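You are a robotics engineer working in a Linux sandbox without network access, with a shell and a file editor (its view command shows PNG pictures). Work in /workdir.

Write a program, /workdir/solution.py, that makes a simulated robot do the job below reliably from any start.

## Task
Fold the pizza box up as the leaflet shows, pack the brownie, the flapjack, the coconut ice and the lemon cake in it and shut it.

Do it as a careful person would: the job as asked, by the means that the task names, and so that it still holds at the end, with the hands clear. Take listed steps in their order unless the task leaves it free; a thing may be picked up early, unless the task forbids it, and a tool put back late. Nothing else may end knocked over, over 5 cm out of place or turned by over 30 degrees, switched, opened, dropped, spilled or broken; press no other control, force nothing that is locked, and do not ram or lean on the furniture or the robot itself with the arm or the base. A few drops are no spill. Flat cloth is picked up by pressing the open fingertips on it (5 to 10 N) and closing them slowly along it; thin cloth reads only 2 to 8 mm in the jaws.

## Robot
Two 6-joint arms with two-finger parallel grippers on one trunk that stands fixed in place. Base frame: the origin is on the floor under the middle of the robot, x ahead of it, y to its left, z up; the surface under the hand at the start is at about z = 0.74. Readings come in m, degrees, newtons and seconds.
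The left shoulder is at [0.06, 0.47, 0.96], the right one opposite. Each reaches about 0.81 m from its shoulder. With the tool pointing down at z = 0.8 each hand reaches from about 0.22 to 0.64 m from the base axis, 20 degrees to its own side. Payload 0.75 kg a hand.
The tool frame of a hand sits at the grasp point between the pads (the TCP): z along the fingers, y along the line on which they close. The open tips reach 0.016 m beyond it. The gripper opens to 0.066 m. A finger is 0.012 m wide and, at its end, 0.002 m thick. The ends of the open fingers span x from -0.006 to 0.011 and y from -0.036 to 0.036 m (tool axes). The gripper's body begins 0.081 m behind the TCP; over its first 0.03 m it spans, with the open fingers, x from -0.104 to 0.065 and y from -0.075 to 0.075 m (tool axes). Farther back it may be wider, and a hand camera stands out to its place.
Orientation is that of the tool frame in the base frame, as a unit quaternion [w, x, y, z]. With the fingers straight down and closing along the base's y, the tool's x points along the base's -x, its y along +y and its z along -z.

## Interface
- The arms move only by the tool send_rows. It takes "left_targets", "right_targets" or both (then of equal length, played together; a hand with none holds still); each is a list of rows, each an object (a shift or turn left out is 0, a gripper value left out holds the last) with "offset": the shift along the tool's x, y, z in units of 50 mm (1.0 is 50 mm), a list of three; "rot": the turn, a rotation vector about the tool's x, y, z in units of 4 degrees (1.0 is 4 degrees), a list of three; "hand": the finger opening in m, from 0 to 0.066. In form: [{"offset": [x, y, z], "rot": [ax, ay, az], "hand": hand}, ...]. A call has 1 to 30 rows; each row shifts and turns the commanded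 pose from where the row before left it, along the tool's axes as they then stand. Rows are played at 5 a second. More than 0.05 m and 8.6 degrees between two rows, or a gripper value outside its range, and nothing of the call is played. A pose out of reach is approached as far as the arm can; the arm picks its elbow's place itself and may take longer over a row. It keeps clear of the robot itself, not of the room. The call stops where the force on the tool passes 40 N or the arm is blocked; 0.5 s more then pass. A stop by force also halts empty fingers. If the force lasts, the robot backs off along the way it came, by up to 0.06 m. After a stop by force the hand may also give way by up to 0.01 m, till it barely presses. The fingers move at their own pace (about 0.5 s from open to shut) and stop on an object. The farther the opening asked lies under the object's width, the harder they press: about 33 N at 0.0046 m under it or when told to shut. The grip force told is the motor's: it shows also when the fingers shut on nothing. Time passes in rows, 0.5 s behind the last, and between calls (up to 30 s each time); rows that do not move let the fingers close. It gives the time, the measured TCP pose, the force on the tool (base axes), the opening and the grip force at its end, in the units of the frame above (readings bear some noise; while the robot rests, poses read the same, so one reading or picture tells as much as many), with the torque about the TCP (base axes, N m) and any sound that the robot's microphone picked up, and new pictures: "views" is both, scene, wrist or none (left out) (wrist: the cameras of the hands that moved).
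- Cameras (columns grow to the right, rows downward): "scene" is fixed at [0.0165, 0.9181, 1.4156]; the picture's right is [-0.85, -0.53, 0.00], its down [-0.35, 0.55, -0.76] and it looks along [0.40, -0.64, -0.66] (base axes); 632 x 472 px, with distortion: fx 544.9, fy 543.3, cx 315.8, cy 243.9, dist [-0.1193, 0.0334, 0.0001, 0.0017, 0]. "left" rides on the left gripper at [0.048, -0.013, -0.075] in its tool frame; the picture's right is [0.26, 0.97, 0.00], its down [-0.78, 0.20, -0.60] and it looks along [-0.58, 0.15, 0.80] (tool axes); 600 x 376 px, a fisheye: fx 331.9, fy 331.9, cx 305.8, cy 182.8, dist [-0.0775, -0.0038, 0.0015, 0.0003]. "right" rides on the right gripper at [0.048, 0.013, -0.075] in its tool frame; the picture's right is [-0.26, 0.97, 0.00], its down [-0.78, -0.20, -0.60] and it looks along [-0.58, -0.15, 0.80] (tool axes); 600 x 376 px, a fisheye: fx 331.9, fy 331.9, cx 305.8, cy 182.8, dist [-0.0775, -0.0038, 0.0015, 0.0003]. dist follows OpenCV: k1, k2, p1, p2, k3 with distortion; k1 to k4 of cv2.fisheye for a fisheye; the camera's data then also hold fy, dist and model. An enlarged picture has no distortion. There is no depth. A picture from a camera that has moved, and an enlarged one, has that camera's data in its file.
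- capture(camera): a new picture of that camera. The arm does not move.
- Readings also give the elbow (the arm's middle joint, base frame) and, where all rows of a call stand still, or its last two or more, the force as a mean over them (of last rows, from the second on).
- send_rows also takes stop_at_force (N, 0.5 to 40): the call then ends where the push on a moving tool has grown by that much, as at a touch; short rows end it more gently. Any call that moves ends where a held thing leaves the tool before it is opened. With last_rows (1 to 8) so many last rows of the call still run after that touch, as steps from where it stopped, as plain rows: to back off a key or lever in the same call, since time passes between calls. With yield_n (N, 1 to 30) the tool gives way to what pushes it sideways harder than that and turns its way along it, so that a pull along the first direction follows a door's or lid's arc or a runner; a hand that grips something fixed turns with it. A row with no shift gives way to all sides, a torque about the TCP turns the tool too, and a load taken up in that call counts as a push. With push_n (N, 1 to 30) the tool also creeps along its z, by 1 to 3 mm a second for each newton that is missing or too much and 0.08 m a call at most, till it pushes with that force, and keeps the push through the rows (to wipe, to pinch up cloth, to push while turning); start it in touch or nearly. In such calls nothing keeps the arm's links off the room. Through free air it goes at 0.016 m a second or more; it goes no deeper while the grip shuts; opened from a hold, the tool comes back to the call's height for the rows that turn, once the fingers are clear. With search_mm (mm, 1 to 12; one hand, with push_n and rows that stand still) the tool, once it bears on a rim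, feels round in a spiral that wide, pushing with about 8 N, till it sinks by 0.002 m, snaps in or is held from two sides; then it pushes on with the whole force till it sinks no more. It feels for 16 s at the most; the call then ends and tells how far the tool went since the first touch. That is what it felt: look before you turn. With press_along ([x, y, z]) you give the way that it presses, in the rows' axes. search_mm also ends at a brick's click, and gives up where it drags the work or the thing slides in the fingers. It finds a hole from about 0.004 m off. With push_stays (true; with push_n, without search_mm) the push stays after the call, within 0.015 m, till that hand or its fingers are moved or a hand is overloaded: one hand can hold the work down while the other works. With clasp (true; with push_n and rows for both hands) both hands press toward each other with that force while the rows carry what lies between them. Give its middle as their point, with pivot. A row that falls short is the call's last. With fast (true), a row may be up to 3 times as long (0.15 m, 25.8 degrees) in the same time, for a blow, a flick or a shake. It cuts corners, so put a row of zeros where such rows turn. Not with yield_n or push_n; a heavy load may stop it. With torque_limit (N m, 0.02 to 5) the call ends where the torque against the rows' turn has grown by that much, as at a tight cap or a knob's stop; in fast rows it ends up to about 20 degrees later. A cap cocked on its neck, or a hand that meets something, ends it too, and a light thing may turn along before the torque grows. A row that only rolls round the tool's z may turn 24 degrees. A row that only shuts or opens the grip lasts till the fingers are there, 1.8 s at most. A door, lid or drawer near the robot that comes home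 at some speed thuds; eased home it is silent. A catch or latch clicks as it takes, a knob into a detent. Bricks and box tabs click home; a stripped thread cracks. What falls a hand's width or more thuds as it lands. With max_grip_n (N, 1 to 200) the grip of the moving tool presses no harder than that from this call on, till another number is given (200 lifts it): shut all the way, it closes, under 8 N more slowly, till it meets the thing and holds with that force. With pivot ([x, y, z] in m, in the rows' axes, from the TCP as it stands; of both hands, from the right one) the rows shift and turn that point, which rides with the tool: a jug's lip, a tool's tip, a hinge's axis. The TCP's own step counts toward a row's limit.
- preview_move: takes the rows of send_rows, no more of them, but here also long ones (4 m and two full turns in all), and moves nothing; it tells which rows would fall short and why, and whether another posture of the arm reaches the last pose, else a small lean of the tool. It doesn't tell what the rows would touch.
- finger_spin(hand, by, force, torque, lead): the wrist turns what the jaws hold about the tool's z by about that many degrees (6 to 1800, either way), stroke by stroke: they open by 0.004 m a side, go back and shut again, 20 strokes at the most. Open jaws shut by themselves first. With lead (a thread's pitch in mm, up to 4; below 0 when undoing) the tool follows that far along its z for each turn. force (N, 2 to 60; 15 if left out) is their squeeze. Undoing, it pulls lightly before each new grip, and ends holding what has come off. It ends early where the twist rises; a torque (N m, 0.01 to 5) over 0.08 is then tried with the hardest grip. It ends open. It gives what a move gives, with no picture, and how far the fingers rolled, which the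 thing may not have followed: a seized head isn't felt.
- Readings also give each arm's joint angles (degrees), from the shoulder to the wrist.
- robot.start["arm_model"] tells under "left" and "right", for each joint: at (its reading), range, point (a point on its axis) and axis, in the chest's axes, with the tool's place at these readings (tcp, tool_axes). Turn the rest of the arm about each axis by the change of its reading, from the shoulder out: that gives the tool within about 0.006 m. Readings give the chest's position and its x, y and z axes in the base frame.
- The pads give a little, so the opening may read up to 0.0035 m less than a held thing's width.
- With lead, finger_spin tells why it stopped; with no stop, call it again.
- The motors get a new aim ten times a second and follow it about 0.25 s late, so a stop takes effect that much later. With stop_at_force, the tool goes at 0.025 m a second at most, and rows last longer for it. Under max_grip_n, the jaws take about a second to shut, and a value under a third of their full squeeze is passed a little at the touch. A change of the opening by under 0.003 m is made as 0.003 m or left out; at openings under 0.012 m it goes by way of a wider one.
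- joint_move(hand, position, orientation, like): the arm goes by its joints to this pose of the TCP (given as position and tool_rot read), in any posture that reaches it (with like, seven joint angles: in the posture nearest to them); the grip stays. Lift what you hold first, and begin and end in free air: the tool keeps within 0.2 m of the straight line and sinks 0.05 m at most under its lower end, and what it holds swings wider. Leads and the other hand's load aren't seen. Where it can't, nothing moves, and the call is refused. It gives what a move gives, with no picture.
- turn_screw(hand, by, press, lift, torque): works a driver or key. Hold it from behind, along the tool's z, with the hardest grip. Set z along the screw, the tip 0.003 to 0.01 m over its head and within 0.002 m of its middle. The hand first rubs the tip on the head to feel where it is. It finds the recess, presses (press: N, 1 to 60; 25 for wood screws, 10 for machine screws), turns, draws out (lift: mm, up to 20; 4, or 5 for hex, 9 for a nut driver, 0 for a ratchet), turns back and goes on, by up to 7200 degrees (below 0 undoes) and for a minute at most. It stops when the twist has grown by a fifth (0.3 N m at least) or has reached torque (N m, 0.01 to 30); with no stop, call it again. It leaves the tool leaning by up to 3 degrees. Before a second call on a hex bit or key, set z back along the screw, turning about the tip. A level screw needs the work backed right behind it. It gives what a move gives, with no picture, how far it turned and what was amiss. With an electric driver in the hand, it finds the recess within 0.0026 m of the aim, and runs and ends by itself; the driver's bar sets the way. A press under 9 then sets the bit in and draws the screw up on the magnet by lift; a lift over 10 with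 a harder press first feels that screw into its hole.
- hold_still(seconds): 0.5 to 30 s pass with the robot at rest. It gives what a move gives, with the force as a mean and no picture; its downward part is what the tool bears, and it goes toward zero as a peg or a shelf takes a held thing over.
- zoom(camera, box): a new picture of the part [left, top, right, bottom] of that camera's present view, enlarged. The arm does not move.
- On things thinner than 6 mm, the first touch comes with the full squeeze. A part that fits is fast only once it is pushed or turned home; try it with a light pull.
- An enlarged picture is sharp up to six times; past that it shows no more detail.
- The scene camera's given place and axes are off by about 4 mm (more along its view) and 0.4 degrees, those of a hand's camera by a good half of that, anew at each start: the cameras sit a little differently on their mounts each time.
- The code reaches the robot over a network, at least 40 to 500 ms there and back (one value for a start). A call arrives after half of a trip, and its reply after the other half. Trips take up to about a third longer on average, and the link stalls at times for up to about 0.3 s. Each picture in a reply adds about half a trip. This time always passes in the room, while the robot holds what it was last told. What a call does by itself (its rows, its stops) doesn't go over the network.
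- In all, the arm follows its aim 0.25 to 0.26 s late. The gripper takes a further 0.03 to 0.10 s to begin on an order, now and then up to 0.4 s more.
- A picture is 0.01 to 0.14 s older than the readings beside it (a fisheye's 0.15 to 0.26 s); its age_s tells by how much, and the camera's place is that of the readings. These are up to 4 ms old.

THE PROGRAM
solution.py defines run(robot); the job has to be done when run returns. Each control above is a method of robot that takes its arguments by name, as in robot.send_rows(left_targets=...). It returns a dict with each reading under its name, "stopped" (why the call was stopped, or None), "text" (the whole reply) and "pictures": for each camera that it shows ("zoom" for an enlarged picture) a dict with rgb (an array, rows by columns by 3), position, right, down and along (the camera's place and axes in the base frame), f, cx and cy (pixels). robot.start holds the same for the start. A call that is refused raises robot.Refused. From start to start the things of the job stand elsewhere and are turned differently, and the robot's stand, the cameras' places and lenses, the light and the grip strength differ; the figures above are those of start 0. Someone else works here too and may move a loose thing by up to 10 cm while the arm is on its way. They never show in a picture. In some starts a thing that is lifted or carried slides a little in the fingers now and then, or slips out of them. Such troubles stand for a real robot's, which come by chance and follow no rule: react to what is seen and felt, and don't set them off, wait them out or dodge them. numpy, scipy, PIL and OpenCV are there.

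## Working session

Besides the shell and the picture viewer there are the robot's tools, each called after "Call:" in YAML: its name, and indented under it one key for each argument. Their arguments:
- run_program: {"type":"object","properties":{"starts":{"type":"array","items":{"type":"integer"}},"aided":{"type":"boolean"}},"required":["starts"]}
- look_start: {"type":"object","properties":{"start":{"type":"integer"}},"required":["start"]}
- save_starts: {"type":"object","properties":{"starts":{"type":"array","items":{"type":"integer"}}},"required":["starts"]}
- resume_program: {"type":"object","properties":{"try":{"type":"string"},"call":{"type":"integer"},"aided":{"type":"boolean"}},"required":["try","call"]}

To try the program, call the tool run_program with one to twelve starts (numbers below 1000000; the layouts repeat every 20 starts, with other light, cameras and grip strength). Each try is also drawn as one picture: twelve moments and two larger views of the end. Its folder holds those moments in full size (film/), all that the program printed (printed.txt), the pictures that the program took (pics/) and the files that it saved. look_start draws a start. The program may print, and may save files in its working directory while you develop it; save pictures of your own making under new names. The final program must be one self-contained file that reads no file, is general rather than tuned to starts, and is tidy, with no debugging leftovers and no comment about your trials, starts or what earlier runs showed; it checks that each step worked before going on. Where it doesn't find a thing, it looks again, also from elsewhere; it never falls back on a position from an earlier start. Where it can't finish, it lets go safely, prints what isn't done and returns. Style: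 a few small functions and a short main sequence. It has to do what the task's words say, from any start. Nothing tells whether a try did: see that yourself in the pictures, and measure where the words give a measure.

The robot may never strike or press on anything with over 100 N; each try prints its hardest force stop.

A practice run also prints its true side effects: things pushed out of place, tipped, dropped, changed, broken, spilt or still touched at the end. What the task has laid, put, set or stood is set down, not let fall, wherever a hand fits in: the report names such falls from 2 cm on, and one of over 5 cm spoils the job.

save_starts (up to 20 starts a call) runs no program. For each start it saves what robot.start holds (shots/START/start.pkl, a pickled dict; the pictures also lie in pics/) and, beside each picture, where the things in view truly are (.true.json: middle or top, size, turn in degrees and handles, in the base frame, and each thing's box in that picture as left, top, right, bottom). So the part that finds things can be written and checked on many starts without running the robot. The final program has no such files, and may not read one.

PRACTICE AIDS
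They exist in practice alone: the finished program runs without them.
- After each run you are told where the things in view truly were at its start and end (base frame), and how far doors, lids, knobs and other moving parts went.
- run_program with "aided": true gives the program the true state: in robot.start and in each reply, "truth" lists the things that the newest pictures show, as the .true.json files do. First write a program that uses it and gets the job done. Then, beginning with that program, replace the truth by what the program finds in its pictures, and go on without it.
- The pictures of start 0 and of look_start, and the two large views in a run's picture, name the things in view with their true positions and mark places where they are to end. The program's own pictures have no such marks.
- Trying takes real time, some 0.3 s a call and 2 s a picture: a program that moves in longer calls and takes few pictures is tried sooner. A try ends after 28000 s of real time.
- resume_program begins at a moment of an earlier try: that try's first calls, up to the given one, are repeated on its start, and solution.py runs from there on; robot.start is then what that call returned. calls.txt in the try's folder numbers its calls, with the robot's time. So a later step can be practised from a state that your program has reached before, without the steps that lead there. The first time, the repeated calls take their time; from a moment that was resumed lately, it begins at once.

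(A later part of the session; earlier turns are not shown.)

```bash
cd /workdir; cat dev/arm.py dev/room.py
```

```text
"""Fold the pizza box, pack the four cakes and shut it.

Lengths are in mm and angles in degrees. The world frame is the base frame with z = 0 on the table.
The box frame has its origin in the middle of the box's floor, v toward the lid and u across.
"""
import re
from contextlib import suppress
from itertools import cycle

import cv2
import numpy as np
from scipy import ndimage
from scipy.optimize import least_squares
from scipy.spatial.transform import Rotation

X, Y, Z = np.eye(3)
TABLE = 740.0
DOWN = np.diag([-1.0, 1.0, -1.0])
OPEN = 66.0


class Trouble(Exception):
    """A step that cannot be done."""


class Stopped(Trouble):
    """A move that was cut short."""


def rot(axis, degrees=1.0):
    return Rotation.from_rotvec(np.multiply.outer(degrees, axis), degrees=True).as_matrix()


def rotvec(R):
    return Rotation.from_matrix(R).as_rotvec(degrees=True)


def sin(degrees):
    return np.sin(np.radians(degrees))


def cos(degrees):
    return np.cos(np.radians(degrees))


def atan(y, x):
    return np.degrees(np.arctan2(y, x))


def norm(v):
    return np.linalg.norm(v, axis=-1)


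def vec(*values):
    return np.array(values, float)


# ------------------------------------------------------------------ arms
UPPER, FORE, WRIST, REACH = np.hypot(60, 300), 300.0, 199.7, 600.0
TIP = vec(2.5, 0, 16)
FLANGE = np.array([[0, 0, 1], [0, 1, 0], [-1, 0, 0.0]])
LIMITS = np.array([[-175, 175], [-102, 68], [24, 176], [-172, 172], [8, 124], [-172, 172.0]])
NEUTRAL = vec(0, 0, 90, 0, 60, 0)
STIFFNESS = vec(68, 280, 215, 74, 130, 22)
SAG = vec(0, 2.3, 2.0, 5, 4, 0)


def tool(yaw, lean=0, toward=0):
    """Fingers down, turned by `yaw`, with the wrist leaning toward the compass direction `toward`."""
    return rot(vec(-sin(toward), cos(toward), 0), lean) @ rot(Z, yaw) @ DOWN


def shoulder(side):
    return vec(60, 470 * side, 960 - TABLE)


def kinematics(side, q):
    """The point between the fingertips, the tool's axes, and each joint's axis and place."""
    p, R, joints = shoulder(side), np.eye(3), []
    links = (0 * X, vec(60, 0, 300), 0 * X, FORE * X, 0 * X, WRIST * X + FLANGE @ TIP)
    for axis, angle, link in zip((-side * Z, Y, Y, -side * X, Y, -side * X), q - vec(0, 0, 90, 0, 0, 0), links):
        joints.append((R @ axis, p))
        R = R @ rot(axis, angle)
        p = p + R @ link
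    return p, R @ FLANGE, np.array(joints)


def wrist(side, p, R):
    """The wrist's place, from the shoulder."""
    return p - R @ (TIP + WRIST * Z) - shoulder(side)


def posture(side, p, R, near=NEUTRAL):
    """The joint angles that put the fingertips at p with axes R, with the wrist's rolls nearest to `near`."""
    w = wrist(side, p, R)
    d = np.clip(norm(w), 10, UPPER + FORE - 1e-3)
    heading, rise = atan(w[..., 1], w[..., 0]), atan(w[..., 2], norm(w[..., :2]))
    a = np.degrees(np.arccos((UPPER ** 2 + d ** 2 - FORE ** 2) / (2 * UPPER * d)))
    b = np.degrees(np.arccos((FORE ** 2 + d ** 2 - UPPER ** 2) / (2 * FORE * d)))
    M = (rot(Y, rise - b) @ rot(Z, -heading) @ R @ FLANGE.T).T
    q = np.stack([-side * heading, 90 - rise - a - atan(60, 300), a + b + atan(60, 300), -side * atan(M[0, 1], -M[0, 2]),
                  atan(np.hypot(M[0, 1], M[0, 2]), M[0, 0]), -side * atan(M[1, 0], M[2, 0])], -1)
    return near + (q - near + 180) % 360 - 180


def slack(q):
    """Degrees left to the nearest joint limit or to a straight wrist."""
    return np.minimum(q - LIMITS[:, 0], LIMITS[:, 1] - q).min(-1)


def above(side, p, R, height):
    """The point over p at `height` or more, drawn toward the shoulder as far as the arm's reach requires."""
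    p = vec(*p[:2], max(height, p[2]))
    x, y, z = wrist(side, p, R)
    return p - vec(x, y, 0) * max(0, 1 - np.sqrt(REACH ** 2 - z ** 2) / np.hypot(x, y))


def hull(gap):
    """The outermost points of a hand, from its fingertips' middle in tool axes."""
    half = [(x * (6 + 0.34 * z), gap / 2 + 2 + 0.38 * z, -z) for z in (25, 48, 66) for x in (1, -1)]
    half += [(16, 75, -88), (-20, 75, -88), (16, 75, -114), (-20, 75, -114),
             (63, 28, -86), (63, 28, -110), (-110, 22, -105), (-114, 22, -150), (0, 35, -216)]
    return np.array(half + [(x, -y, z) for x, y, z in half])


def push(force, lever=0 * X):
    """The load of a force (N) that the hand is to exert at `lever` from the fingertips' middle."""
    return np.r_[force, np.cross(lever, force) / 1000]


FREE = push(0 * X)


class Hand:
    """One arm, commanded in true poses: joint offsets, sag, friction and softness are allowed for.

    A waypoint is (fingertips' middle, tool axes, opening, load), with the load as `push` gives it."""

    def __init__(self, robot, name):
        self.robot, self.name, self.side = robot, name, 1 if name == 'left' else -1
        self.offsets, self.mount_error, self.gains = np.zeros(6), np.zeros(6), np.ones(3)
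        self.opening, self.parked, self.height, self.other = OPEN, False, 110, None
        self.read(robot.start)
        picture, (p, R, _) = robot.start['pictures'][name], kinematics(self.side, self.q)
        axes = np.transpose([picture['right'], picture['down'], picture['along']])
        self.mount = (R.T @ (1000 * np.array(picture['position']) - TABLE * Z - p),
                      R.T @ Rotation.from_matrix(axes).as_matrix())
        self.sync()

    def read(self, reply):
        get = lambda key: np.array(reply[f'{self.name}_{key}'])
        R = Rotation.from_quat(get('tool_rot'), scalar_first=True).as_matrix()
        self.q = posture(self.side, 1000 * get('position') - TABLE * Z + R @ TIP, R, np.delete(get('joint angles'), 2))
        self.reply, self.force, self.moment = reply, get('ft_force'), get('moment')
        self.gap, self.squeeze = 1000 * get('opening'), get('gripper_force')

    def sync(self):
        """Command the pose that the arm is in, so that the rows have a known pose to count from."""
        self.aim, self.target, self.load, self.lead, self.trim = self.q, self.q, FREE, np.zeros(6), np.zeros(6)
        self.sent = self.q + self.give(self.q, FREE)[0]
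        p, R, _ = kinematics(self.side, self.sent)
        try:
            self.read(self.robot.joint_move(
                hand=self.name, position=list((p - R @ TIP + TABLE * Z) / 1000), like=list(np.insert(self.sent, 2, 0)),
                orientation=list(Rotation.from_matrix(R).as_quat(scalar_first=True))))
            self.synced = True
        except self.robot.Refused:
            self.sent, self.synced = self.q, False

    def give(self, q, load):
        """How far each joint must be commanded past q to bear the arm and the load, and the play of its friction."""
        p, R, joints = kinematics(self.side, q)
        tip, mass = (np.cross(joints[:, 0], point - joints[:, 1]) / 1000 for point in (p, p - 116 * R[:, 2]))
        bend = np.degrees(np.c_[tip, joints[:, 0]] @ load / STIFFNESS)
        return SAG * mass[:, 2] + bend, vec(0.23, 1.58 * abs(mass[1, 2]), 0.45, 0.17, 0.13, 0.3)

    def pose(self):
        return kinematics(self.side, self.q + self.offsets)[:2]

    def goal(self):
        return kinematics(self.side, self.aim + self.offsets)[:2]

    def camera(self, q, offsets, mount_error):
        p, R, _ = kinematics(self.side, q + offsets)
        return p + R @ (self.mount[0] + mount_error[:3]), R @ rot(mount_error[3:]) @ self.mount[1]

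    def rows(self, q, opening, load):
        """One row to the joint angles q, or two where one would be too long."""
        give, play = self.give(q, load)
        self.lead = np.clip(self.lead + 7 * (q + self.trim - self.target), -play, play)
        self.target = q + self.trim
        p0, R0, _ = kinematics(self.side, self.sent)
        self.aim, self.load, self.sent = q, load, q + give + self.trim + self.lead
        p1, R1, _ = kinematics(self.side, self.sent)
        shift, turn = R0.T @ (p1 - R1 @ TIP - p0 + R0 @ TIP), rotvec(R0.T @ R1)
        n = int(max(norm(shift) / 49, norm(turn) / 8.5)) + 1
        grip = {} if opening is None else {'hand': float(np.clip(opening, 0, OPEN)) / 1000}
        self.opening = self.opening if opening is None else opening
        return [{'offset': list(shift @ rot(turn, i / n) / 50 / n), 'rot': list(turn / 4 / n), **grip} for i in range(n)]

    def steps(self, waypoints, step):
        """Joint angles, opening and load for each row along straight lines through the waypoints."""
        q, p0, R0, g0, f0 = self.aim + self.offsets, *self.goal(), self.opening, self.load
        for p, R, g, f in waypoints:
            r, t = rotvec(R @ R0.T), 0
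            dt = full = 1 / np.ceil(max(norm(p - p0) / step, norm(r) / 7.6, norm(f - f0) / 3.5, 0.1))
            while t < 1 - 1e-6:
                s = min(1, t + dt)
                then = posture(self.side, p0 + s * (p - p0), rot(r, s) @ R0, q)
                if slack(then - self.offsets) < min(0, slack(q - self.offsets) - 0.5):
                    raise Stopped(f'the {self.name} arm cannot reach far enough')
                if abs(then - q).max() > 16:
                    dt /= 2
                    continue
                q, t, dt = then, s, min(full, 2 * dt)
                yield q - self.offsets, None if g is None else g0 + s * (g - g0), f0 + s * (f - f0)
            p0, R0, g0, f0 = p, R, g0 if g is None else g, f

    def play(self, steps, **options):
        """Play the steps, going on after a slip in the fingers; tells whether there was none."""
        steps, self.parked = list(steps), False
        rows = [(i, row) for i, step in enumerate(steps) for row in self.rows(*step)]
        for first in range(0, len(rows), 30):
            owners, targets = zip(*rows[first:first + 30])
            reply = self.robot.send_rows(**{self.name + '_targets': list(targets)}, **options)
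            self.read(reply)
            if reply['stopped'] or 'out of reach' in reply['text']:
                self.sync()
                if f'{self.other.name} hand' in (reply['stopped'] or ''):
                    self.other.read(reply)
                    self.other.sync()
                slip = re.search(r'(?:row (\d+).*)?held thing left', reply['stopped'] or '')
                if not slip:
                    raise Stopped(f'the {self.name} arm was held up')
                self.play(steps[owners[int(slip[1] or 0) - 1]:], **options)
                return False
        if norm(self.load[:3]) > 12 and norm(self.force) < 4:
            self.sync()
            raise Stopped(f'the {self.name} hand presses on nothing')
        return True

    def move(self, *waypoints, step=35, **options):
        return self.play(self.steps(waypoints, step), **options)

    def go(self, p, R=None, opening=None, load=FREE, **options):
        return self.move((p, self.goal()[1] if R is None else R, opening, load), **options)

    def grip(self, opening, newtons):
        return self.play([(self.aim, opening, self.load)], max_grip_n=newtons)

    def travel(self, p, R, opening=None, height=None):
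        """Go up, swing across above the work by the joints, and go down to p."""
        (here, attitude), height = self.goal(), height or self.height
        rises = [(above(self.side, here, attitude, z), attitude, None, FREE) for z in (min(110, height), height) if here[2] < z - 5]
        steps = list(self.steps(rises, 40))
        start = (steps[-1][0] if steps else self.aim) + self.offsets
        end = posture(self.side, above(self.side, p, R, height), R)
        if slack(end - self.offsets) < 0:
            raise Stopped(f'the {self.name} arm cannot reach far enough')
        way = [kinematics(self.side, q) for q in np.linspace(start, end, 11)]
        pace = max(max(norm(a[0] - b[0]) / 42, norm(rotvec(a[1].T @ b[1])) / 7.8) for a, b in zip(way, way[1:]))
        for q in np.linspace(start, end, int(max(10 * pace, abs(end - start).max() / 16)) + 2)[1:]:
            point, axes, _ = kinematics(self.side, q)
            steps.append((posture(self.side, above(self.side, point, axes, height), axes, q) - self.offsets, opening, FREE))
        self.trim = np.zeros(6)
        self.play(steps)
        if not self.synced or norm(self.pose()[0] - self.goal()[0]) > 12:
            self.sync()
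            self.play(steps[-1:])
        if p[2] < height:
            self.go(p, R)

    def park(self):
        if not self.parked:
            self.travel(vec(280, 410 * self.side, 240 + 30 * self.side), tool(0), OPEN, max(140, self.height, self.goal()[0][2]))
            self.parked = True

    def retreat(self):
        """Ease the grip, and draw back and up out of whatever the hand was doing."""
        p, R = self.pose()
        if p[2] < 110:
            with suppress(Stopped):
                self.go(p, R)
                self.grip(min(OPEN, self.gap + 28), 200)
            with suppress(Stopped):
                self.move(*[(above(self.side, p - 15 * R[:, 2], R, z), R, None, FREE) for z in (0, 125)])

    def settle(self, tolerance=2):
        """Correct what is left between the hand and its goal."""
        for _ in range(3):
            (p, _), (goal, R) = self.pose(), self.goal()
            if norm(goal - p) < tolerance:
                return
            self.trim = self.trim + posture(self.side, goal + 0.7 * (goal - p), R, self.aim) - self.offsets - self.aim
            self.play([(self.aim, None, self.load)])

    def look(self):
        self.play([(self.aim, None, self.load)])
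        return View(self.robot.capture(camera=self.name)['pictures'][self.name], self)


# ------------------------------------------------------------------ finding room
CELL = 5.0
XS, YS = np.arange(60, 860, CELL), np.arange(-520, 920, CELL)
CELLS = np.stack(np.meshgrid(XS, YS, [0.0], indexing='ij'), -1)[:, :, 0]
PLACES = np.mgrid[240:481:10, 20:441:14, -32:33:8].reshape(3, -1).T.astype(float)
HANDY_PLACE = vec(370, 160, 0)
ENOUGH, AMPLE = 7, 20


class Table:
    """Where the slab lies, where the table's near edge is, and how far back it is clear at each y."""

    def __init__(self, views, box, cakes):
        bare = box.covers(box.at(0, 0, 1e5), CELLS.reshape(-1, 3)).reshape(CELLS.shape[:2])
        for view in views:
            bare |= (view.sample(view.warmth, view.project(CELLS), 0) < -0.055) & (norm(CELLS - view.eye) < 3 * view.eye[2])
        bare = ndimage.binary_closing(bare, iterations=2)
        slab = ~bare & (np.min([norm(CELLS[..., :2] - cake[:2]) for cake in cakes], 0) < 90)
        run = np.zeros(bare.shape)
        for i in range(len(XS)):
            run[i] = (run[i - 1] + CELL) * (bare[i] | slab[i])
        rows = run.max(0) > 200
        ends = XS[run.argmax(0)]
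        self.near = np.percentile((ends - run.max(0))[rows], 30) + CELL
        self.far = ndimage.minimum_filter1d(np.interp(YS, YS[rows], ends[rows]), 5)
        self.slab = CELL * (ndimage.distance_transform_edt(~slab) - ndimage.distance_transform_edt(slab)) - 8

    def off_slab(self, points):
        cells = np.array([points[..., 0] - XS[0], points[..., 1] - YS[0]]) / CELL
        return ndimage.map_coordinates(self.slab, cells[..., None], order=1, mode='nearest')[..., 0]

    def clearance(self, points):
        """How far the points are from the leaflet and the other things at the back, and from the slab."""
        x, y, z = np.moveaxis(points, -1, 0)
        return np.minimum(np.interp(y, YS, self.far) + LEAFLET_SLOPE * z - x, np.maximum(self.off_slab(points), z - 30))


def off_platform(points):
    """How far the points are from the platform that the arms stand on."""
    return np.maximum(points[..., 0] - 178, np.maximum(points[..., 2] - 100, 20 - points[..., 2]))


class Bench:
    """The two hands, the box, the cakes and the table, as far as they are known."""

    def __init__(self, robot):
        self.robot, self.left, self.right = robot, Hand(robot, 'left'), Hand(robot, 'right')
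        self.left.other, self.right.other = self.right, self.left
        self.box = self.cakes = self.table = None
        self.stops = 0

    def moved(self, points, places):
        """Where the points would be if they went with the box to each of the places."""
        turns = rot(Z, places[:, 2] - self.box.place[2])
        return (points - self.box.at(0, 0)) @ turns.transpose(0, 2, 1) + (places * (1, 1, 0))[:, None]

    def box_room(self, places):
        points = self.moved(self.box.edges(Z)[0][::5], places)
        corners = self.moved(np.array([self.box.at(-86.5, v) for v in (-90, 90)]), places)
        return np.minimum(np.minimum(self.table.clearance(points), off_platform(points) + 10).min(1),
                          corners[..., 0].min(1) - self.table.near) + 5

    def hand_room(self, hand, way, places):
        """The least room that the hand has along the way, in mm, with a degree of a joint's range as 1.5 mm."""
        q, room, turns = NEUTRAL, np.inf, rot(Z, places[:, 2] - self.box.place[2])
        for p, R, gap, load in [(vec(*way[0][0][:2], max(110, way[0][0][2])), *way[0][1:3], FREE), *way]:
            shape = np.r_[[0 * X, Y * gap / 2, -Y * gap / 2], hull(gap)]
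            points, joints = self.moved(p + shape @ R.T, places), posture(hand.side, p, R)
            q = posture(hand.side, points[:, 0], turns @ R, q)
            true, read = (kinematics(hand.side, joints + k * (hand.give(joints, load)[0] - hand.offsets)) for k in (0, 1))
            drift = read[0] - true[0] + shape @ (read[1] - true[1]).T
            room = np.minimum(room, np.min([
                1.5 * slack(q - hand.offsets), REACH + 3 - norm(wrist(hand.side, points[:, 0], turns @ R)),
                self.table.clearance(points[:, 3:]).min(1),
                off_platform(points[:, 3:] + drift[3:]).min(1), off_platform(points[:, 3:]).min(1) + 4,
                points[:, :3, 0].min(1) - self.table.near + 100 * (p[2] > 12)], 0))
        return room

    def rooms(self, options, places):
        """The room for each option, a list of (hand, way), at each place; the earlier options are preferred."""
        return np.array([np.minimum(AMPLE, np.min([self.hand_room(*part, places) for part in option], 0)) - 0.5 * i
                         for i, option in enumerate(options.values())])

    def room(self, options):
        return self.rooms(options, self.box.place[None]).max()

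    def choose(self, options):
        return list(options)[self.rooms(options, self.box.place[None]).argmax()]

    def look_over(self, u, v, turn=-90):
        """Look at the box from above the point (u, v), or at the same part of it from as near as the left hand can go."""
        self.right.park()
        self.left.height = max(110, self.box.top() + 35)
        p, yaw = self.box.at(u, v, max(125, self.left.height)), self.box.place[2] + turn
        target = p + 70 * vec(cos(yaw), sin(yaw), 0)
        poses = [(spot, tool(atan(*(target - spot)[1::-1]) + swerve), OPEN, FREE)
                 for spot in np.linspace(p, vec(310, 280, p[2] + 40), 7) for swerve in (0, 30, -30)]
        self.left.travel(*poses[self.choose({i: [(self.left, [pose])] for i, pose in enumerate(poses)})][:3])
        return self.left.look().follow(self.box)

    def inspect(self, u, v, turn=-90):
        """See how the box lies; if it is not where it was, search for it from higher up."""
        for du, dv, y, yaw in ((0, 0, 0, 0), (-40, 40, 100, -90), (40, 70, -60, 40), (0, -50, 160, -30)):
            if self.look_over(u + du, v + dv, turn):
                return
            self.left.travel(vec(290, max(160, self.box.place[1] + 70 + y), max(240, self.left.height)), tool(yaw), OPEN)
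            self.left.look().follow(self.box, 130, 45)
        raise Trouble('the box is not to be seen clearly')

    def handles(self):
        """The ways to take the box by a standing side, which may lean in as long as its ears are straight."""
        box = self.box
        return {(name, turn, lean): [(self.left, [(box.bent({name: box.folds[name] + lean}).point(name, u, 0),
                                                   tool(box.place[2] + turn, lean, box.place[2] + 90 + 90 * np.sign(u)), 34, FREE)])]
                for lean in (0, 20) for name, u in (('near side', -115), ('far side', 115)) for turn in (-90, 90)
                if box.folds[name] > 50 and not (lean and box.folds[f'{name[:-5]} back ear'] > 20)}

    def carry(self, way, place):
        """Slide the box to a new place by the side that `way` leads to."""
        hand, box, (p, R, opening, _) = self.left, self.box, way[0]
        hand.travel(p + 50 * Z, R, opening)
        hand.go(p, R)
        hand.grip(0, 28)
        places = np.linspace(box.place, place, 5)[1:]
        hand.move(*[(point[0], rot(Z, yaw - box.place[2]) @ R, None, FREE)
                    for point, yaw in zip(self.moved(p[None], places), places[:, 2])], step=20)
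        box.place = place.copy()
        hand.grip(22, 200)
        hand.go(hand.goal()[0] + 50 * Z)

    def arrange(self, options):
        """Slide the box to a better place if none of the options has room where it is; tells whether it was moved."""
        room = lambda places: np.minimum(self.rooms(options, places).max(0), self.box_room(places))
        here, handles = self.box.place[None], self.handles()
        if room(here)[0] >= ENOUGH - 4 + 5 * self.stops or not handles:
            return False
        path = [here + t * (PLACES - here) for t in np.arange(1, 7) / 6]
        clear = np.min([self.box_room(places) for places in path], 0) > min(ENOUGH, self.box_room(here)[0] - 3)
        reach = np.minimum(self.rooms(handles, here), np.min([self.rooms(handles, places) for places in path], 0))
        worth = np.where(clear & (reach.max(0) > 0), room(PLACES), -np.inf)
        best = np.argmax(worth - 0.025 * norm((PLACES - HANDY_PLACE) * (1, 1, 4)))
        if worth[best] < room(here)[0] + 4:
            return False
        handle = list(handles)[reach[:, best].argmax()]
        self.carry(handles[handle][0][1], PLACES[best])
        if self.box.folds[handle[0]] < 80:
            self.box.expect(handle[0], self.box.folds[handle[0]] + 4, 4)
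        return True

    def prepare(self, options, *viewpoint):
        """Bring the box to where one of options() has room, and return the key of the option to use."""
        for _ in range(3):
            if not self.arrange(options()):
                break
            self.inspect(*viewpoint)
        return self.choose(options())

    def withdraw(self):
        """Let go with both hands and park them, whichever can go first."""
        self.right.retreat()
        self.left.retreat()
        for hand in (self.right, self.left, self.right):
            with suppress(Stopped):
                hand.park()

    def persist(self, what, done, step, tries):
        """Repeat a step till done() sees that it has worked; after a stop the hands draw back first."""
        self.stops = 0
        for tries_left in range(tries, -1, -1):
            try:
                if done():
                    self.box.doubts.clear()
                    return
                if tries_left:
                    step()
            except Stopped:
                self.stops += 1
                self.withdraw()
        raise Trouble(what)
```

```bash
cd /workdir; cat dev/pack.py dev/cake.py dev/main.py dev/lid.py
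```

```text
# ------------------------------------------------------------------ the cakes
SLOTS = ((33, 31), (-33, 31), (33, -29), (-33, -29))
LOOKOUTS = ((330, -170, 0), (400, -300, 60), (420, -100, -70), (260, -260, 0), (300, -40, -50), (300, -360, 50))


def survey(bench):
    """Calibrate the arms on the flat blank, find the cakes and map the table."""
    bench.right.park()
    bench.box, views = calibrate([bench.left, bench.right])
    for view in views:
        view.develop()
    for i, (x, y, yaw) in enumerate(LOOKOUTS):
        with suppress(Stopped):
            bench.right.travel(vec(x, y, 220), tool(yaw), OPEN)
        views.append(bench.right.look())
        if i >= 2:
            bench.cakes, match = find_cakes([view for view in views if view.hand is bench.right])
            if match > 0.55 - 0.06 * i:
                bench.table = Table(views, bench.box, bench.cakes.values())
                return
    raise Trouble('the cakes are not to be seen clearly')


def cake_grips(hand, cake, lean):
    """The four ways to stand at a cake at (x, y, z, yaw) with the fingers on two of its faces."""
    return {(hand, lean, i): [(hand, [(vec(*cake[:2], z), tool(yaw, lean, yaw + 180), OPEN, FREE) for z in (80, cake[2])])]
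            for i, yaw in enumerate(cake[3] + vec(90, 0, 180, -90))}


def transfers(bench, cake, slot):
    """The ways to set a cake down in a slot, for the hands and leans that can also pick it up."""
    reach = {(hand, lean): bench.room(cake_grips(hand, cake, lean)) for hand in (bench.right, bench.left) for lean in (24, 12, 30)}
    return {key: way for (hand, lean), room in reach.items() if room >= min(3, max(reach.values()))
            for key, way in cake_grips(hand, np.r_[bench.box.at(*slot, 3 + THICK / 2), bench.box.place[2]], lean).items()}


def in_box(box, cake):
    return abs((cake[:3] - box.at(0, 0)) @ box.axes())[:2].max() < 62


def spot(bench, hand, name):
    """Look for a cake round where it is thought to be, and note its place; tells whether it is seen."""
    view = hand.look()
    cake, _ = find_cake([view], name, bench.cakes[name], 150, bench.cakes[name][2] - THICK / 2)
    base = 3 if in_box(bench.box, cake) else SLAB * (bench.table.off_slab(cake) < 0)
    cake, match = find_cake([view], name, cake, 15, base)
    if match > 0.25:
        bench.cakes[name] = cake
    return match > 0.25


def seek(bench, name):
    """Search the slab, the box and the table between them for a cake that is not where it was."""
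    box, right = bench.box, bench.right
    bench.left.park()
    for x, y, yaw in ((*(bench.cakes[name][:2] - (30, 60)), 60), (box.place[0] - 30, -60, 90), *LOOKOUTS):
        with suppress(Stopped):
            right.travel(vec(x, y, 170), tool(yaw), OPEN)
            if spot(bench, right, name):
                return
    raise Trouble(f'the {name} is not to be seen')


def take(bench, hand, lean, name):
    """Line the hand up over a cake, checking by eye, and grip it gently; returns the pose in which it was gripped."""
    grips = cake_grips(hand, bench.cakes[name], lean)
    yaw = bench.cakes[name][3] + (90, 0, 180, -90)[bench.choose(grips)[-1]]
    hand.travel(bench.cakes[name][:3] + 28 * Z, tool(yaw, lean, yaw + 180), OPEN)
    for _ in range(4):
        hand.settle(2)
        aimed = bench.cakes[name]
        if not spot(bench, hand, name):
            seek(bench, name)
            break
        cake = bench.cakes[name]
        turn = (cake[3] - yaw + 45) % 90 - 45
        p, R, yaw = cake[:3], tool(yaw + turn, lean, yaw + turn + 180), yaw + turn
        hand.go(p + 28 * Z, R)
        if norm(cake[:2] - aimed[:2]) < 6 and abs(turn) < 8:
            hand.go(p, R, step=12)
            hand.grip(36, 4)
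            hand.play([(hand.aim, None, FREE)] * 2)
            if 38 < hand.gap < 52:
                return p, R
            break
    raise Stopped(f'the {name} is not in the fingers')


def release(hand, p, R):
    hand.go(p + Z, R, step=8)
    hand.grip(56, 200)
    hand.go(p + 30 * Z, R)


def pack_cake(bench, name, slot):
    box, viewpoint = bench.box, (0, 60)
    options = lambda: transfers(bench, bench.cakes[name], slot)

    def done():
        bench.inspect(*viewpoint)
        return in_box(box, bench.cakes[name])

    def step():
        hand, lean, i = bench.prepare(options, *viewpoint)
        p, R = options()[hand, lean, i][0][1][1][:2]
        hand.other.park()
        source = take(bench, hand, lean, name)
        try:
            hand.travel(p + 64 * Z, R, height=78)
            hand.settle(2)
        except Stopped:
            hand.travel(source[0] + 20 * Z, source[1], height=78)
            release(hand, *source)
            raise
        if hand.gap > 38:
            release(hand, p, R)
        bench.cakes[name] = np.r_[p, box.place[2]]
        hand.go(p + 70 * Z, R, OPEN)
        if not spot(bench, hand, name):
            bench.cakes[name] = np.r_[(p + source[0]) / 2, 0]
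            seek(bench, name)

    bench.persist(f'the {name} is not in the box', done, step, 5)


# ------------------------------------------------------------------ seeing the cakes
CAKE, THICK, SLAB = 48, 22, 8
# name: least and greatest hue, least chroma, least red, and how far down from its top the cake has that colour
COLOURS = {'brownie': (10, 52, 0.17, 45, THICK), 'flapjack': (52, 78, 0.47, 80, THICK),
           'coconut ice': (-55, 5, 0.08, 80, THICK / 2), 'lemon cake': (76, 115, 0.08, 90, THICK)}


def cake_evidence(view, name):
    """1 where the picture has the cake's colour, -1 where it has another, 0 where it is dark or burnt out."""
    red, green, blue = np.moveaxis(np.log(view.rgb + 8), 2, 0)
    hue, chroma = atan(green - blue, red - green), np.hypot(green - blue, red - green)
    low, high, least_chroma, least_red, _ = COLOURS[name]
    coloured = (low < hue) & (hue < high) & (chroma > least_chroma) & (view.rgb[..., 0] > least_red)
    darkest = view.picture['rgb'].min(2)
    return np.where(coloured & (darkest < 248), 1.0, -1.0 * (view.rgb[..., 1] > 90) * (darkest < 215))


def find_cake(views, name, middle, reach, base=SLAB):
    """The best square of the cake's colour within reach of `middle`: (x, y, height of its middle, yaw), and its match."""
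    cell = 1 + (reach > 100)
    steps = np.arange(-reach - 40, reach + 40.1, cell)
    grid = np.stack(np.meshgrid(middle[0] + steps, middle[1] + steps, [base + THICK], indexing='ij'), -1)[:, :, 0]
    some, both, count = 0, 0, 0.2
    for view in views:
        evidence, weight = cake_evidence(view, name), (view.eye[2] / norm(grid - view.eye)) ** 4
        top, foot = (view.sample(evidence, view.project(grid - depth * Z)) for depth in (0, COLOURS[name][-1]))
        some, both = some + weight * (top + foot) / 2, both + weight * np.clip(top, 0, 1) * np.clip(foot, 0, 1)
        count = count + weight * (abs(top) + abs(foot) > 0)
    patch, best = np.mgrid[-40:41:cell, -40:41:cell, :1][..., 0].T.swapaxes(0, 1), (-np.inf,)
    mean_over = lambda mask, image: cv2.filter2D(image / count, -1, mask / mask.sum(), borderType=cv2.BORDER_CONSTANT)
    too_far = norm(grid[..., :2] - middle[:2]) > reach
    for yaw in np.arange(0, 90, 1.5 * cell):
        out = abs(patch @ rot(Z, yaw)).max(2) - CAKE / 2
        inside, around = np.clip(0.5 - out / cell, 0, 1), np.clip(0.5 - (out - 5) / cell, 0, 1)
        match = mean_over(inside, some) - mean_over(around - inside, both) - too_far
        best = max(best, (match.max(), *grid.reshape(-1, 3)[match.argmax(), :2], base + THICK / 2, yaw))
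    return vec(*best[1:]), best[0]


def find_cakes(views):
    """The four cakes, sought round the one that shows best, and how well they match on average."""
    surest = max((find_cake(views, name, (430, -150), 260) for name in list(COLOURS)[:3]), key=lambda found: found[1])[0]
    found = {name: find_cake(views, name, surest, 150) for name in COLOURS}
    return {name: cake for name, (cake, _) in found.items()}, np.mean([match for _, match in found.values()])


# ------------------------------------------------------------------ the job
def fold_ears(bench):
    for name in EARS:
        fold_ear(bench, name, *(163, 20) if 'back' in name else (142, 3))


def fold_front(bench):
    crease(bench, 'inner', 80, 170, 10)
    crease(bench, 'front', 44, 94, 15)


def fold_lid(bench):
    crease(bench, 'far wing', 81, 160)
    crease(bench, 'near wing', 81, 160)
    crease(bench, 'flap', 50, 110)


def pack(bench):
    """The cakes nearest to the left arm go in first, at the back, where the right arm may not reach."""
    for name, slot in zip(sorted(COLOURS, key=lambda name: norm(bench.cakes[name][:3] - shoulder(1))), SLOTS):
        pack_cake(bench, name, slot)


STEPS = (survey, fold_sides, fold_ears, fold_front, lock_front, fold_lid, raise_lid, pack, shut_lid)


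def run(robot):
    bench = Bench(robot)
    try:
        for step in STEPS:
            step(bench)
    except (Trouble, robot.Refused) as trouble:
        print(f'Not done: {trouble}')
    bench.withdraw()
# ------------------------------------------------------------------ the lid
def swung(box, angle, flap=None):
    """The box with its lid swung up and over by `angle`: first the back wall stands up, then the lid comes down."""
    return box.bent({'back': min(angle, 90), 'lid': max(angle - 90, 0), 'flap': flap or box.folds['flap']})


def astride(box, tip, lean, gap, which, opening, load=FREE):
    """The waypoint that has the finger toward the lid (which = 1) or the front (-1) at `tip`, leaning toward the lid."""
    R = tool(box.place[2], lean, box.place[2] + 90)
    return tip - which * R[:, 1] * gap / 2, R, opening, load


def lift_point(box, angle, depth=26, opening=0, pull=0):
    """The hand on the flap's faces, with the lid lifted to `angle`."""
    flap = box.folds['flap']
    tip = swung(box, angle, min(flap, 126 - angle)).point('flap', 0, 316 + depth)
    return astride(box, tip, max(-36, 90 - flap - angle), 0, 0, opening, push(pull * box.axes() @ vec(0, cos(angle), sin(angle))))


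def raise_lid(bench):
    """Lift the lid by its flap, with the box pinned, so that the back wall's crease holds it off the table."""
    box, left = bench.box, bench.left
    ways = lambda: [(bench.right, pin_way(box, -86.5, -50, 53)), (left, [lift_point(box, angle) for angle in (0, 30, 60, 85, 106)])]

    def done():
        bench.inspect(0, 230)
        return box.folds['back'] + box.folds['lid'] > 27

    def step():
        bench.prepare(lambda: {0: ways()}, 0, 230)
        start = box.folds['back']
        left.travel(*lift_point(box, start, 110, 34)[:3])
        pin(bench.right, pin_way(box, -86.5, -50, 53), 16)
        left.move(lift_point(box, start, 26, 34))
        left.grip(0, 20)
        box.expect('back', 38, 12)
        box.expect('lid', 0, 4)
        for angle in np.linspace(start, 106, 12)[1:]:
            left.move(lift_point(box, angle, pull=3), step=25)
        bench.robot.hold_still(seconds=10)
        left.move(*[lift_point(box, angle) for angle in (95, 80, 65, 52)], step=25)
        left.grip(40, 200)
        left.move(lift_point(box, 52, 90, 40))
        unpin(bench.right)

    bench.persist('the lid is not raised', done, step, 3)


def push_way(box, angles):
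    """The left hand's shut fingertips on the lid's outer face, sliding toward its crease as it comes down."""
    return [astride(box, swung(box, angle).point('lid', 0, 143 + np.interp(angle, (130, 155), (146, 75)), 0), 33, 4, -1, 0)
            for angle in angles]


def backstop_way(box):
    """From the lid round to behind the back wall."""
    return [(box.at(0, v, z), tool(box.place[2], 28, box.place[2] + 90), 0, FREE) for v, z in ((40, 105), (135, 85), (135, 32), (95, 32))]


def tuck_point(box, angle, reach, depth, z=0, newtons=0, lean=25):
    """The right hand with one fingertip on the lid and the other `reach` from its crease, `depth` below its top."""
    slope = 180 - angle + lean
    gap = min(OPEN, depth / sin(slope))
    tip = swung(box, angle).point('lid', 0, 143 + reach - gap * cos(slope), 0) + z * Z
    return astride(box, tip, -lean, gap, 1, gap, push(box.axes() @ vec(0, newtons, 0)))


def push_lid(hand, box):
    """Swing the lid over from behind till its flap hangs just before the front wall."""
    start = np.clip(box.folds['back'] + box.folds['lid'] - 25, 20, 50)
    way = push_way(box, (*np.arange(start, 131, 10), 140, 148, 155, 159))
    hand.travel(way[0][0] + box.axes() @ vec(0, 75, 0), way[0][1], 0)
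    hand.move(*way, step=14)
    box.expect('back', 90, 3)
    box.expect('lid', 68, 5)


def tuck(hand, other, box):
    """Take the lid over, bend its flap in behind the front wall with the other hand as a backstop, and press it shut."""
    at = lambda *values: tuck_point(box, *values)
    hand.travel(*at(161, 212, 30, 60, 0, 18)[:3], height=160)
    hand.look().follow(box, 0, 0)
    hand.move(at(161, 212, 30, 45, 0, 18), at(161, 212, 30, 6, 0, 18))
    hand.settle(1.5)
    hand.move(at(161, 198, 30, 1, 0, 16), step=5, max_grip_n=12)
    other.move(*backstop_way(box)[:-1])
    other.move(backstop_way(box)[-1], step=8)
    for values in ((161, 186, 30, 0, 1), (161, 178, 31, 0, 1.5), (161, 170, 32, 0, 2), (161, 165, 32, 0, 2.5),
                   (164, 165, 32, 0, 2.5), (167, 165, 31, 0, 2.5), (170, 165, 30, 0, 2.5)):
        hand.move(at(*values), step=4)
    for values in ((170, 178, 28), (171, 190, 24), (174, 205, 20), (178, 210, 20), (180, 210, 20), (182, 210, 20)):
        hand.move(at(*values), step=5)
    other.go(other.goal()[0] + box.axes() @ vec(0, 60, 40))
    other.park()
    hand.move(at(180, 210, 20, 10), at(180, 210, 20, 100))


def shut_lid(bench):
    box, viewpoint = bench.box, (0, 120)
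    ways = lambda: [(bench.left, push_way(box, (20, 60, 100, 130, 159)) + backstop_way(box)),
                    (bench.right, [tuck_point(box, *values) for values in
                                   ((161, 212, 30, 60, 0, 18), (161, 198, 30, 0, 0, 16), (161, 165, 32), (180, 210, 20))])]

    def done():
        bench.inspect(*viewpoint)
        return box.folds['back'] + box.folds['lid'] > 177

    def step():
        bench.prepare(lambda: {0: ways()}, *viewpoint)
        try:
            push_lid(bench.left, box)
            tuck(bench.right, bench.left, box)
        finally:
            box.folds.update(back=88, lid=93, flap=86)
            box.doubts = {'back': 2, 'lid': 5}
            box.outcomes = [dict(back=back, lid=lid, flap=flap)
                            for back, lid, flap in ((88, 80, 30), (88, 68, 58), (60, 47, 58), (48, 40, 58), (38, 10, 58))]

    bench.persist('the lid is not shut', done, step, 4)
```

```bash
cd /workdir; for s in 125 139; do echo "#### $s"; awk '/--- pack/{p=1} p' runs/070_start$s/log.txt | cut -c1-200 | head -70; cat runs/070_start$s/printed.txt | tail -3; done
```

```text
#### 125
--- pack
l#840 @382,200,225 e-2,1,-3 F-3,1,0 M0,-2 a1,1 g66.1/0
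l#841 @382,200,225 e-1,1,-3 F-2,3,0 M-5,-3 a1,1 g66.1/0
l#842 @382,200,225 e-1,1,-3 F-3,2,-1 M0,0 a1,1 g66.1/0
  seen 843 [376,144,-1] e5,-4,0 n119,0 F=90(-4) T=79 I=100(+6) B=39 lid=2 fl=51(+4) NS=89 nw=84 nf=90 nb=97 FS=89 fw=87 ff=90 fb=97(+5)
  room 14 49 ['left',24,0]
l#844 @416,-62,225 e-1,1,-3 F-4,7,-1 M4,-6 a5,-1 g66.1/0
l#845 @416,-62,47 e-1,1,-3 F1,0,2 M3,3 a1,-4 g66.1/0
l#846 @416,-62,47 e0,-1,-2 F-1,2,1 M1,1 a3,-2 g66.1/0
l#847 @416,-62,47 e2,2,0 F4,-6,-1 M-2,-2 a4,-2 g66.1/0
l#848 @416,-62,47 e2,2,1 F-1,1,-2 M-2,-3 a4,0 g66.1/0
l#849 @416,-62,47 e3,1,2 F-1,2,-2 M-2,-2 a2,-2 g66.1/0
  cake coco seen 850 417,-65,19,14 e5,-7,-2
l#851 @417,-65,47 e2,2,1 F-4,4,0 M-4,0 a3,-1 g66.1/0
l#852 @417,-65,19 e2,1,1 F1,-1,1 M3,2 a2,-2 g66.1/0
l#853 @417,-65,19 e1,1,-2 F1,-1,1 M1,6 a3,0 g43.0/4
l#854 @417,-65,19 e1,1,-2 F1,-1,2 M3,-1 a2,-2 g41.6/4
l#855 @415,170,78 e1,0,0 F3,-4,-1 M-6,1 a2,1 g41.6/3
  MOVED coconut ice [0.41, 0.175, 0.821] [0.409, 0.177, 0.755] -1.0 1
l#856 @415,170,15 e0,1,-2 F-1,0,1 M1,4 a1,0 g41.6/3
l#857 @415,170,15 e0,1,-3 F-2,-1,1 M-2,3 a1,-1 g55.6/0
l#858 @415,170,44 e1,0,-2 F0,0,-2 M-4,-6 a1,-2 g55.6/0
l#859 @415,170,84 e1,1,-2 F0,0,-2 M0,-6 a3,0 g65.5/0
l#860 @415,170,84 e1,1,-2 F1,1,-2 M-2,-5 a3,0 g65.5/0
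  cake coco seen 861 415,175,14,2 e6,-2,2
l#862 @383,200,225 e0,0,-1 F1,-2,0 M2,-1 a0,-2 g65.5/0
l#863 @383,200,225 e0,0,-1 F2,-2,1 M4,3 a1,-2 g65.5/0
l#864 @383,200,225 e0,0,-1 F2,-1,1 M1,1 a1,-2 g65.5/0
  seen 865 [376,144,-1] e5,-5,0 n126,0 F=90 T=79 I=100(+6) B=39 lid=2 fl=51(+4) NS=89 nw=84 nf=90 nb=97 FS=89 fw=87 ff=90 fb=97(+5)
l#866 @383,199,225 e-1,1,-1 F-2,1,-1 M2,-5 a1,0 g65.5/0
l#867 @383,199,225 e-1,1,-1 F-1,1,0 M-3,-3 a1,0 g65.5/0
  seen 868 [376,144,-1] e5,-5,0 n122,0 F=90 T=79 I=100(+6) B=39 lid=2 fl=51(+4) NS=89 nw=84 nf=90 nb=97 FS=89 fw=87 ff=90 fb=97(+5)
  carry 320,76,16
l#869 @469,137,225 e1,1,-2 F-5,3,-2 M-3,-1 a3,3 g33.6/0
l#870 @469,137,80 e1,2,-4 F0,0,1 M4,-2 a1,0 g33.6/0
l#871 @469,137,30 e1,2,-2 F1,-1,0 M2,-2 a2,0 g33.6/0
l#872 @469,137,30 e0,2,-5 F0,-1,4 M3,13 a1,3 g1.8/28 [377,144,-1]
  MOVED coconut ice [0.41, 0.176, 0.754] [0.339, 0.12, 0.755] 16.0 1
l#873 @405,100,30 e0,0,-3 F3,-4,-2 M-5,10 a2,1 g1.8/28 [317,79,16 tilt1]
l#874 @405,100,30 e0,0,-2 F3,-4,-2 M0,4 a-1,-1 g22.0/0 [316,79,16]
l#875 @405,100,80 e0,-1,0 F0,0,-2 M-2,-1 a3,0 g22.0/0
l#876 @303,134,225 e1,0,0 F2,-2,0 M0,2 a-1,-1 g65.8/0
l#877 @303,134,225 e0,1,-1 F3,-2,0 M3,-1 a-1,-1 g65.8/0
  seen 878 [316,79,16] e4,-5,0 n100,1 F=90 T=79 I=100(+6) B=38 lid=2 fl=51(+4) NS=89 nw=84 nf=90 nb=97 FS=89 fw=87 ff=90 fb=97(+5)
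  room 20 21 ['right',24,0]
l#879 @280,410,270 e1,-2,0 F2,-2,2 M0,-5 a1,-3 g65.8/0
r#880 @502,-48,110 e-3,2,-3 F-5,-4,0 M-2,-1 a-1,3 g66.1/0
r#881 @502,-48,47 e-2,2,-2 F0,0,1 M-4,-1 a0,0 g66.1/0
r#882 @502,-48,47 e-1,-2,-3 F-2,-1,1 M4,0 a-4,6 g66.1/0
r#883 @502,-48,47 e2,0,0 F-5,-5,1 M5,-3 a-1,4 g66.1/0
r#884 @502,-48,47 e2,-1,1 F6,4,-1 M-4,2 a1,0 g66.1/0
r#885 @502,-48,47 e2,0,1 F6,4,-1 M-6,0 a2,0 g66.1/0
  cake lemo seen 886 497,-34,19,14 e0,7,2
r#887 @497,-34,47 e-1,0,-1 F-5,-4,0 M1,-2 a-4,1 g66.1/0
r#888 @497,-34,47 e-1,0,-1 F-4,-3,1 M-1,-3 a-4,3 g66.1/0
  cake lemo UNSEEN 889 497,-34,19,14 e0,7,2
r#890 @467,-94,170 e0,-1,-2 F4,4,0 M3,-1 a-2,1 g66.1/0
r#891 @467,-94,170 e0,-2,-1 F3,3,0 M2,-3 a-4,1 g66.1/0
  cake lemo seen 892 502,-44,19,15 e5,-3,4
r#893 @280,-410,210 e1,1,0 F2,0,1 M-1,1 a-2,-2 g66.1/0
l#894 @304,132,225 e1,0,-2 F-1,4,-2 M-2,1 a-1,0 g65.8/0
l#895 @304,132,225 e1,0,-3 F-1,2,-1 M1,5 a0,0 g65.8/0
l#896 @304,132,225 e1,0,-3 F0,2,-1 M4,5 a0,0 g65.8/0
  seen 897 [316,79,16] e4,-5,0 n100,0 F=90 T=79 I=100(+6) B=38 lid=2 fl=51(+4) NS=89 nw=84 nf=90 nb=97 FS=89 fw=87 ff=90 fb=97(+5)
  room 20 21 ['right',24,0]
l#898 @280,410,270 e1,-2,-1 F2,-1,0 M-2,-4 a0,-3 g65.8/0
r#899 @502,-44,110 e-2,2,-2 F-6,-5,0 M-7,-5 a-3,2 g66.1/0
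r#900 @502,-44,47 e0,3,1 F1,1,1 M-4,4 a-2,0 g66.1/0
r#901 @502,-44,47 e0,0,-3 F6,5,-1 M-3,5 a-1,1 g66.1/0
r#902 @502,-44,47 e0,0,2 F0,0,-2 M3,-7 a-1,2 g66.1/0
#### 139
--- pack
l#894 @413,196,217 e-2,1,-1 F-3,3,-1 M0,-6 a1,1 g66.0/0
l#895 @413,196,217 e-2,0,-1 F-3,2,0 M1,-2 a1,1 g66.0/0
  seen 896 [392,139,-12] e9,-2,0 n119,0 F=90 T=77 I=102 B=38 fl=53(+6) NS=89 nw=91 nf=90 nb=97 FS=89 fw=84 ff=90(-6) fb=97
  carry 300,62,-8
l#897 @488,119,217 e2,-1,1 F-4,4,-2 M-2,3 a-1,-1 g34.0/0
l#898 @488,119,80 e-2,-1,-2 F1,0,2 M-2,4 a2,0 g34.0/0
l#899 @488,119,30 e-2,-1,-3 F1,0,1 M0,4 a2,-1 g34.0/0
l#900 @488,119,30 e-2,-1,-6 F0,0,2 M8,6 a2,3 g1.9/33 [391,139,-12]
l#901 @387,50,30 e0,0,-2 F3,-2,-2 M-5,-5 a0,-1 g1.8/33 [293,64,-8 tilt1]
l#902 @387,50,30 e0,0,-2 F2,-2,-2 M-2,-3 a0,-1 g21.8/0 [292,64,-7]
l#903 @387,50,80 e-1,0,-1 F0,0,-2 M-5,-3 a1,0 g21.8/0
l#904 @308,121,217 e0,-1,1 F2,-4,0 M1,-1 a1,1 g65.7/0
l#905 @308,121,217 e0,0,0 F3,-3,0 M5,-3 a0,0 g65.7/0
l#906 @308,121,217 e-1,0,0 F1,-4,0 M0,0 a0,0 g65.7/0
  seen 907 [292,64,-7] e9,-1,-1 n113,0 F=90 T=77 I=102 B=38 fl=53(+6) NS=89 nw=91 nf=90 nb=97 FS=89 fw=84 ff=90(-6) fb=97
  room 20 26 ['right',24,0]
l#908 @280,410,270 e1,0,-1 F2,0,1 M-1,-6 a-3,-3 g65.7/0
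r#909 @436,-84,110 e-3,3,2 F-4,-4,0 M-7,0 a2,2 g66.0/0
r#910 @436,-84,47 e-1,5,2 F0,1,0 M-6,3 a4,0 g66.0/0
r#911 @436,-84,47 e1,1,0 F5,4,-1 M-3,2 a4,0 g66.0/0
r#912 @436,-84,47 e1,0,0 F6,4,-2 M-4,0 a4,0 g66.0/0
  cake brow seen 913 439,-87,19,63 e12,-7,3
r#914 @439,-87,47 e-1,1,0 F-5,-3,1 M3,1 a0,1 g66.0/0
r#915 @439,-87,19 e0,2,1 F1,0,0 M-6,5 a5,-1 g66.0/0
r#916 @439,-87,19 e-2,1,-3 F-1,0,2 M-9,1 a2,5 g45.2/2
r#917 @439,-87,19 e-2,1,-3 F0,0,2 M-8,3 a3,4 g42.0/3
r#918 @338,89,78 e-6,5,3 F2,5,-1 M-6,-3 a3,-3 g42.0/3
r#919 @338,89,78 e1,1,3 F2,4,0 M-5,2 a5,-2 g42.0/3
r#920 @338,89,78 e1,1,2 F3,5,-2 M-3,1 a7,-2 g42.0/3
r#921 @338,89,78 e0,0,-1 F3,5,-2 M-6,3 a7,-4 g42.0/3
  MOVED brownie [0.329, 0.095, 0.819] [0.329, 0.092, 0.754] -7.0 0
r#922 @338,89,15 e0,-3,-3 F-2,-3,4 M-5,3 a0,-1 g42.0/2
r#923 @338,89,15 e-1,-3,-5 F-2,-4,1 M5,-3 a-3,1 g56.0/0
r#924 @338,89,44 e2,0,1 F0,0,-1 M-2,0 a4,-4 g56.0/0
r#925 @338,89,84 e1,-1,-1 F0,0,-2 M2,-5 a4,-1 g65.9/0
r#926 @338,89,84 e1,-1,0 F0,0,-2 M4,-4 a4,-1 g65.9/0
  cake brow seen 927 343,96,14,20 e14,4,26
r#928 @280,-410,210 e3,2,0 F2,0,0 M1,-4 a2,-2 g65.9/0
l#929 @309,122,217 e-1,0,-1 F-2,3,-1 M0,2 a2,0 g65.7/0
l#930 @309,122,217 e-1,-1,-1 F-2,2,0 M5,0 a-1,-1 g65.7/0
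  seen 931 [292,64,-7] e9,-2,0 n117,0 F=90 T=77 I=102 B=38 fl=53(+6) NS=89 nw=91 nf=90 nb=97 FS=89 fw=84 ff=90(-6) fb=97
l#932 @309,122,217 e0,-1,-1 F-1,3,-1 M-1,-2 a2,0 g65.7/0
l#933 @309,122,217 e0,-1,-1 F-2,3,-1 M-2,-1 a2,0 g65.7/0
  seen 934 [292,64,-7] e9,-1,-1 n111,0 F=90 T=77 I=102 B=38 fl=53(+6) NS=89 nw=91 nf=90 nb=97 FS=89 fw=84 ff=90(-7) fb=97
  room 12 26 ['right',12,0]
l#935 @280,410,270 e0,1,-1 F2,-1,1 M0,-6 a-2,-4 g65.7/0
r#936 @394,-158,110 e1,5,1 F-3,-3,0 M-3,-4 a4,0 g65.9/0
r#937 @394,-158,47 e0,5,3 F1,1,0 M0,1 a3,-1 g65.9/0
r#938 @394,-158,47 e0,2,-1 F2,1,0 M-6,1 a4,1 g65.9/0
r#939 @394,-158,47 e-1,1,0 F2,3,-1 M1,0 a4,1 g65.9/0
r#940 @394,-158,47 e-1,1,0 F2,2,-1 M3,-2 a4,1 g65.9/0
  cake flap seen 941 393,-160,19,64 e8,-5,2
r#942 @393,-160,47 e0,0,1 F-2,-3,0 M-2,1 a2,-2 g65.9/0
r#943 @393,-160,19 e0,0,1 F0,0,2 M-1,0 a2,0 g65.9/0
r#944 @393,-160,19 e-1,1,-1 F1,0,2 M-3,1 a5,0 g44.1/7
r#945 @393,-160,19 e-1,1,-1 F2,1,3 M-6,3 a5,0 g42.6/2
r#946 @273,98,78 e-6,2,3 F-2,-6,0 M1,-2 a1,-2 g42.6/2
r#947 @273,98,78 e2,1,1 F-1,-3,0 M-1,1 a5,-2 g42.6/2
r#948 @273,98,78 e1,1,1 F2,5,-2 M3,2 a4,0 g42.6/2
  MOVED flapjack [0.263, 0.101, 0.819] [0.263, 0.101, 0.754] -10.0 1
r#949 @273,98,15 e0,2,0 F0,0,2 M-5,2 a2,0 g42.6/3
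r#950 @273,98,15 e0,1,-3 F1,2,1 M-5,1 a2,0 g55.5/0
r#951 @273,98,44 e1,1,1 F1,0,-2 M2,-2 a4,-4 g55.5/0
r#952 @273,98,84 e0,2,1 F0,0,-2 M4,5 a2,-3 g65.6/0
r#953 @273,98,84 e0,2,1 F0,0,-2 M-1,-1 a2,-3 g65.6/0
  cake flap seen 954 273,100,14,81 e10,-1,1
r#955 @280,-410,210 e4,4,1 F1,0,1 M-1,0 a3,-3 g65.6/0
l#956 @309,122,217 e-2,-1,-1 F-1,2,-1 M4,0 a-1,-1 g65.7/0
l#957 @309,122,217 e-1,-1,0 F-1,2,0 M5,-4 a-2,-1 g65.7/0
```

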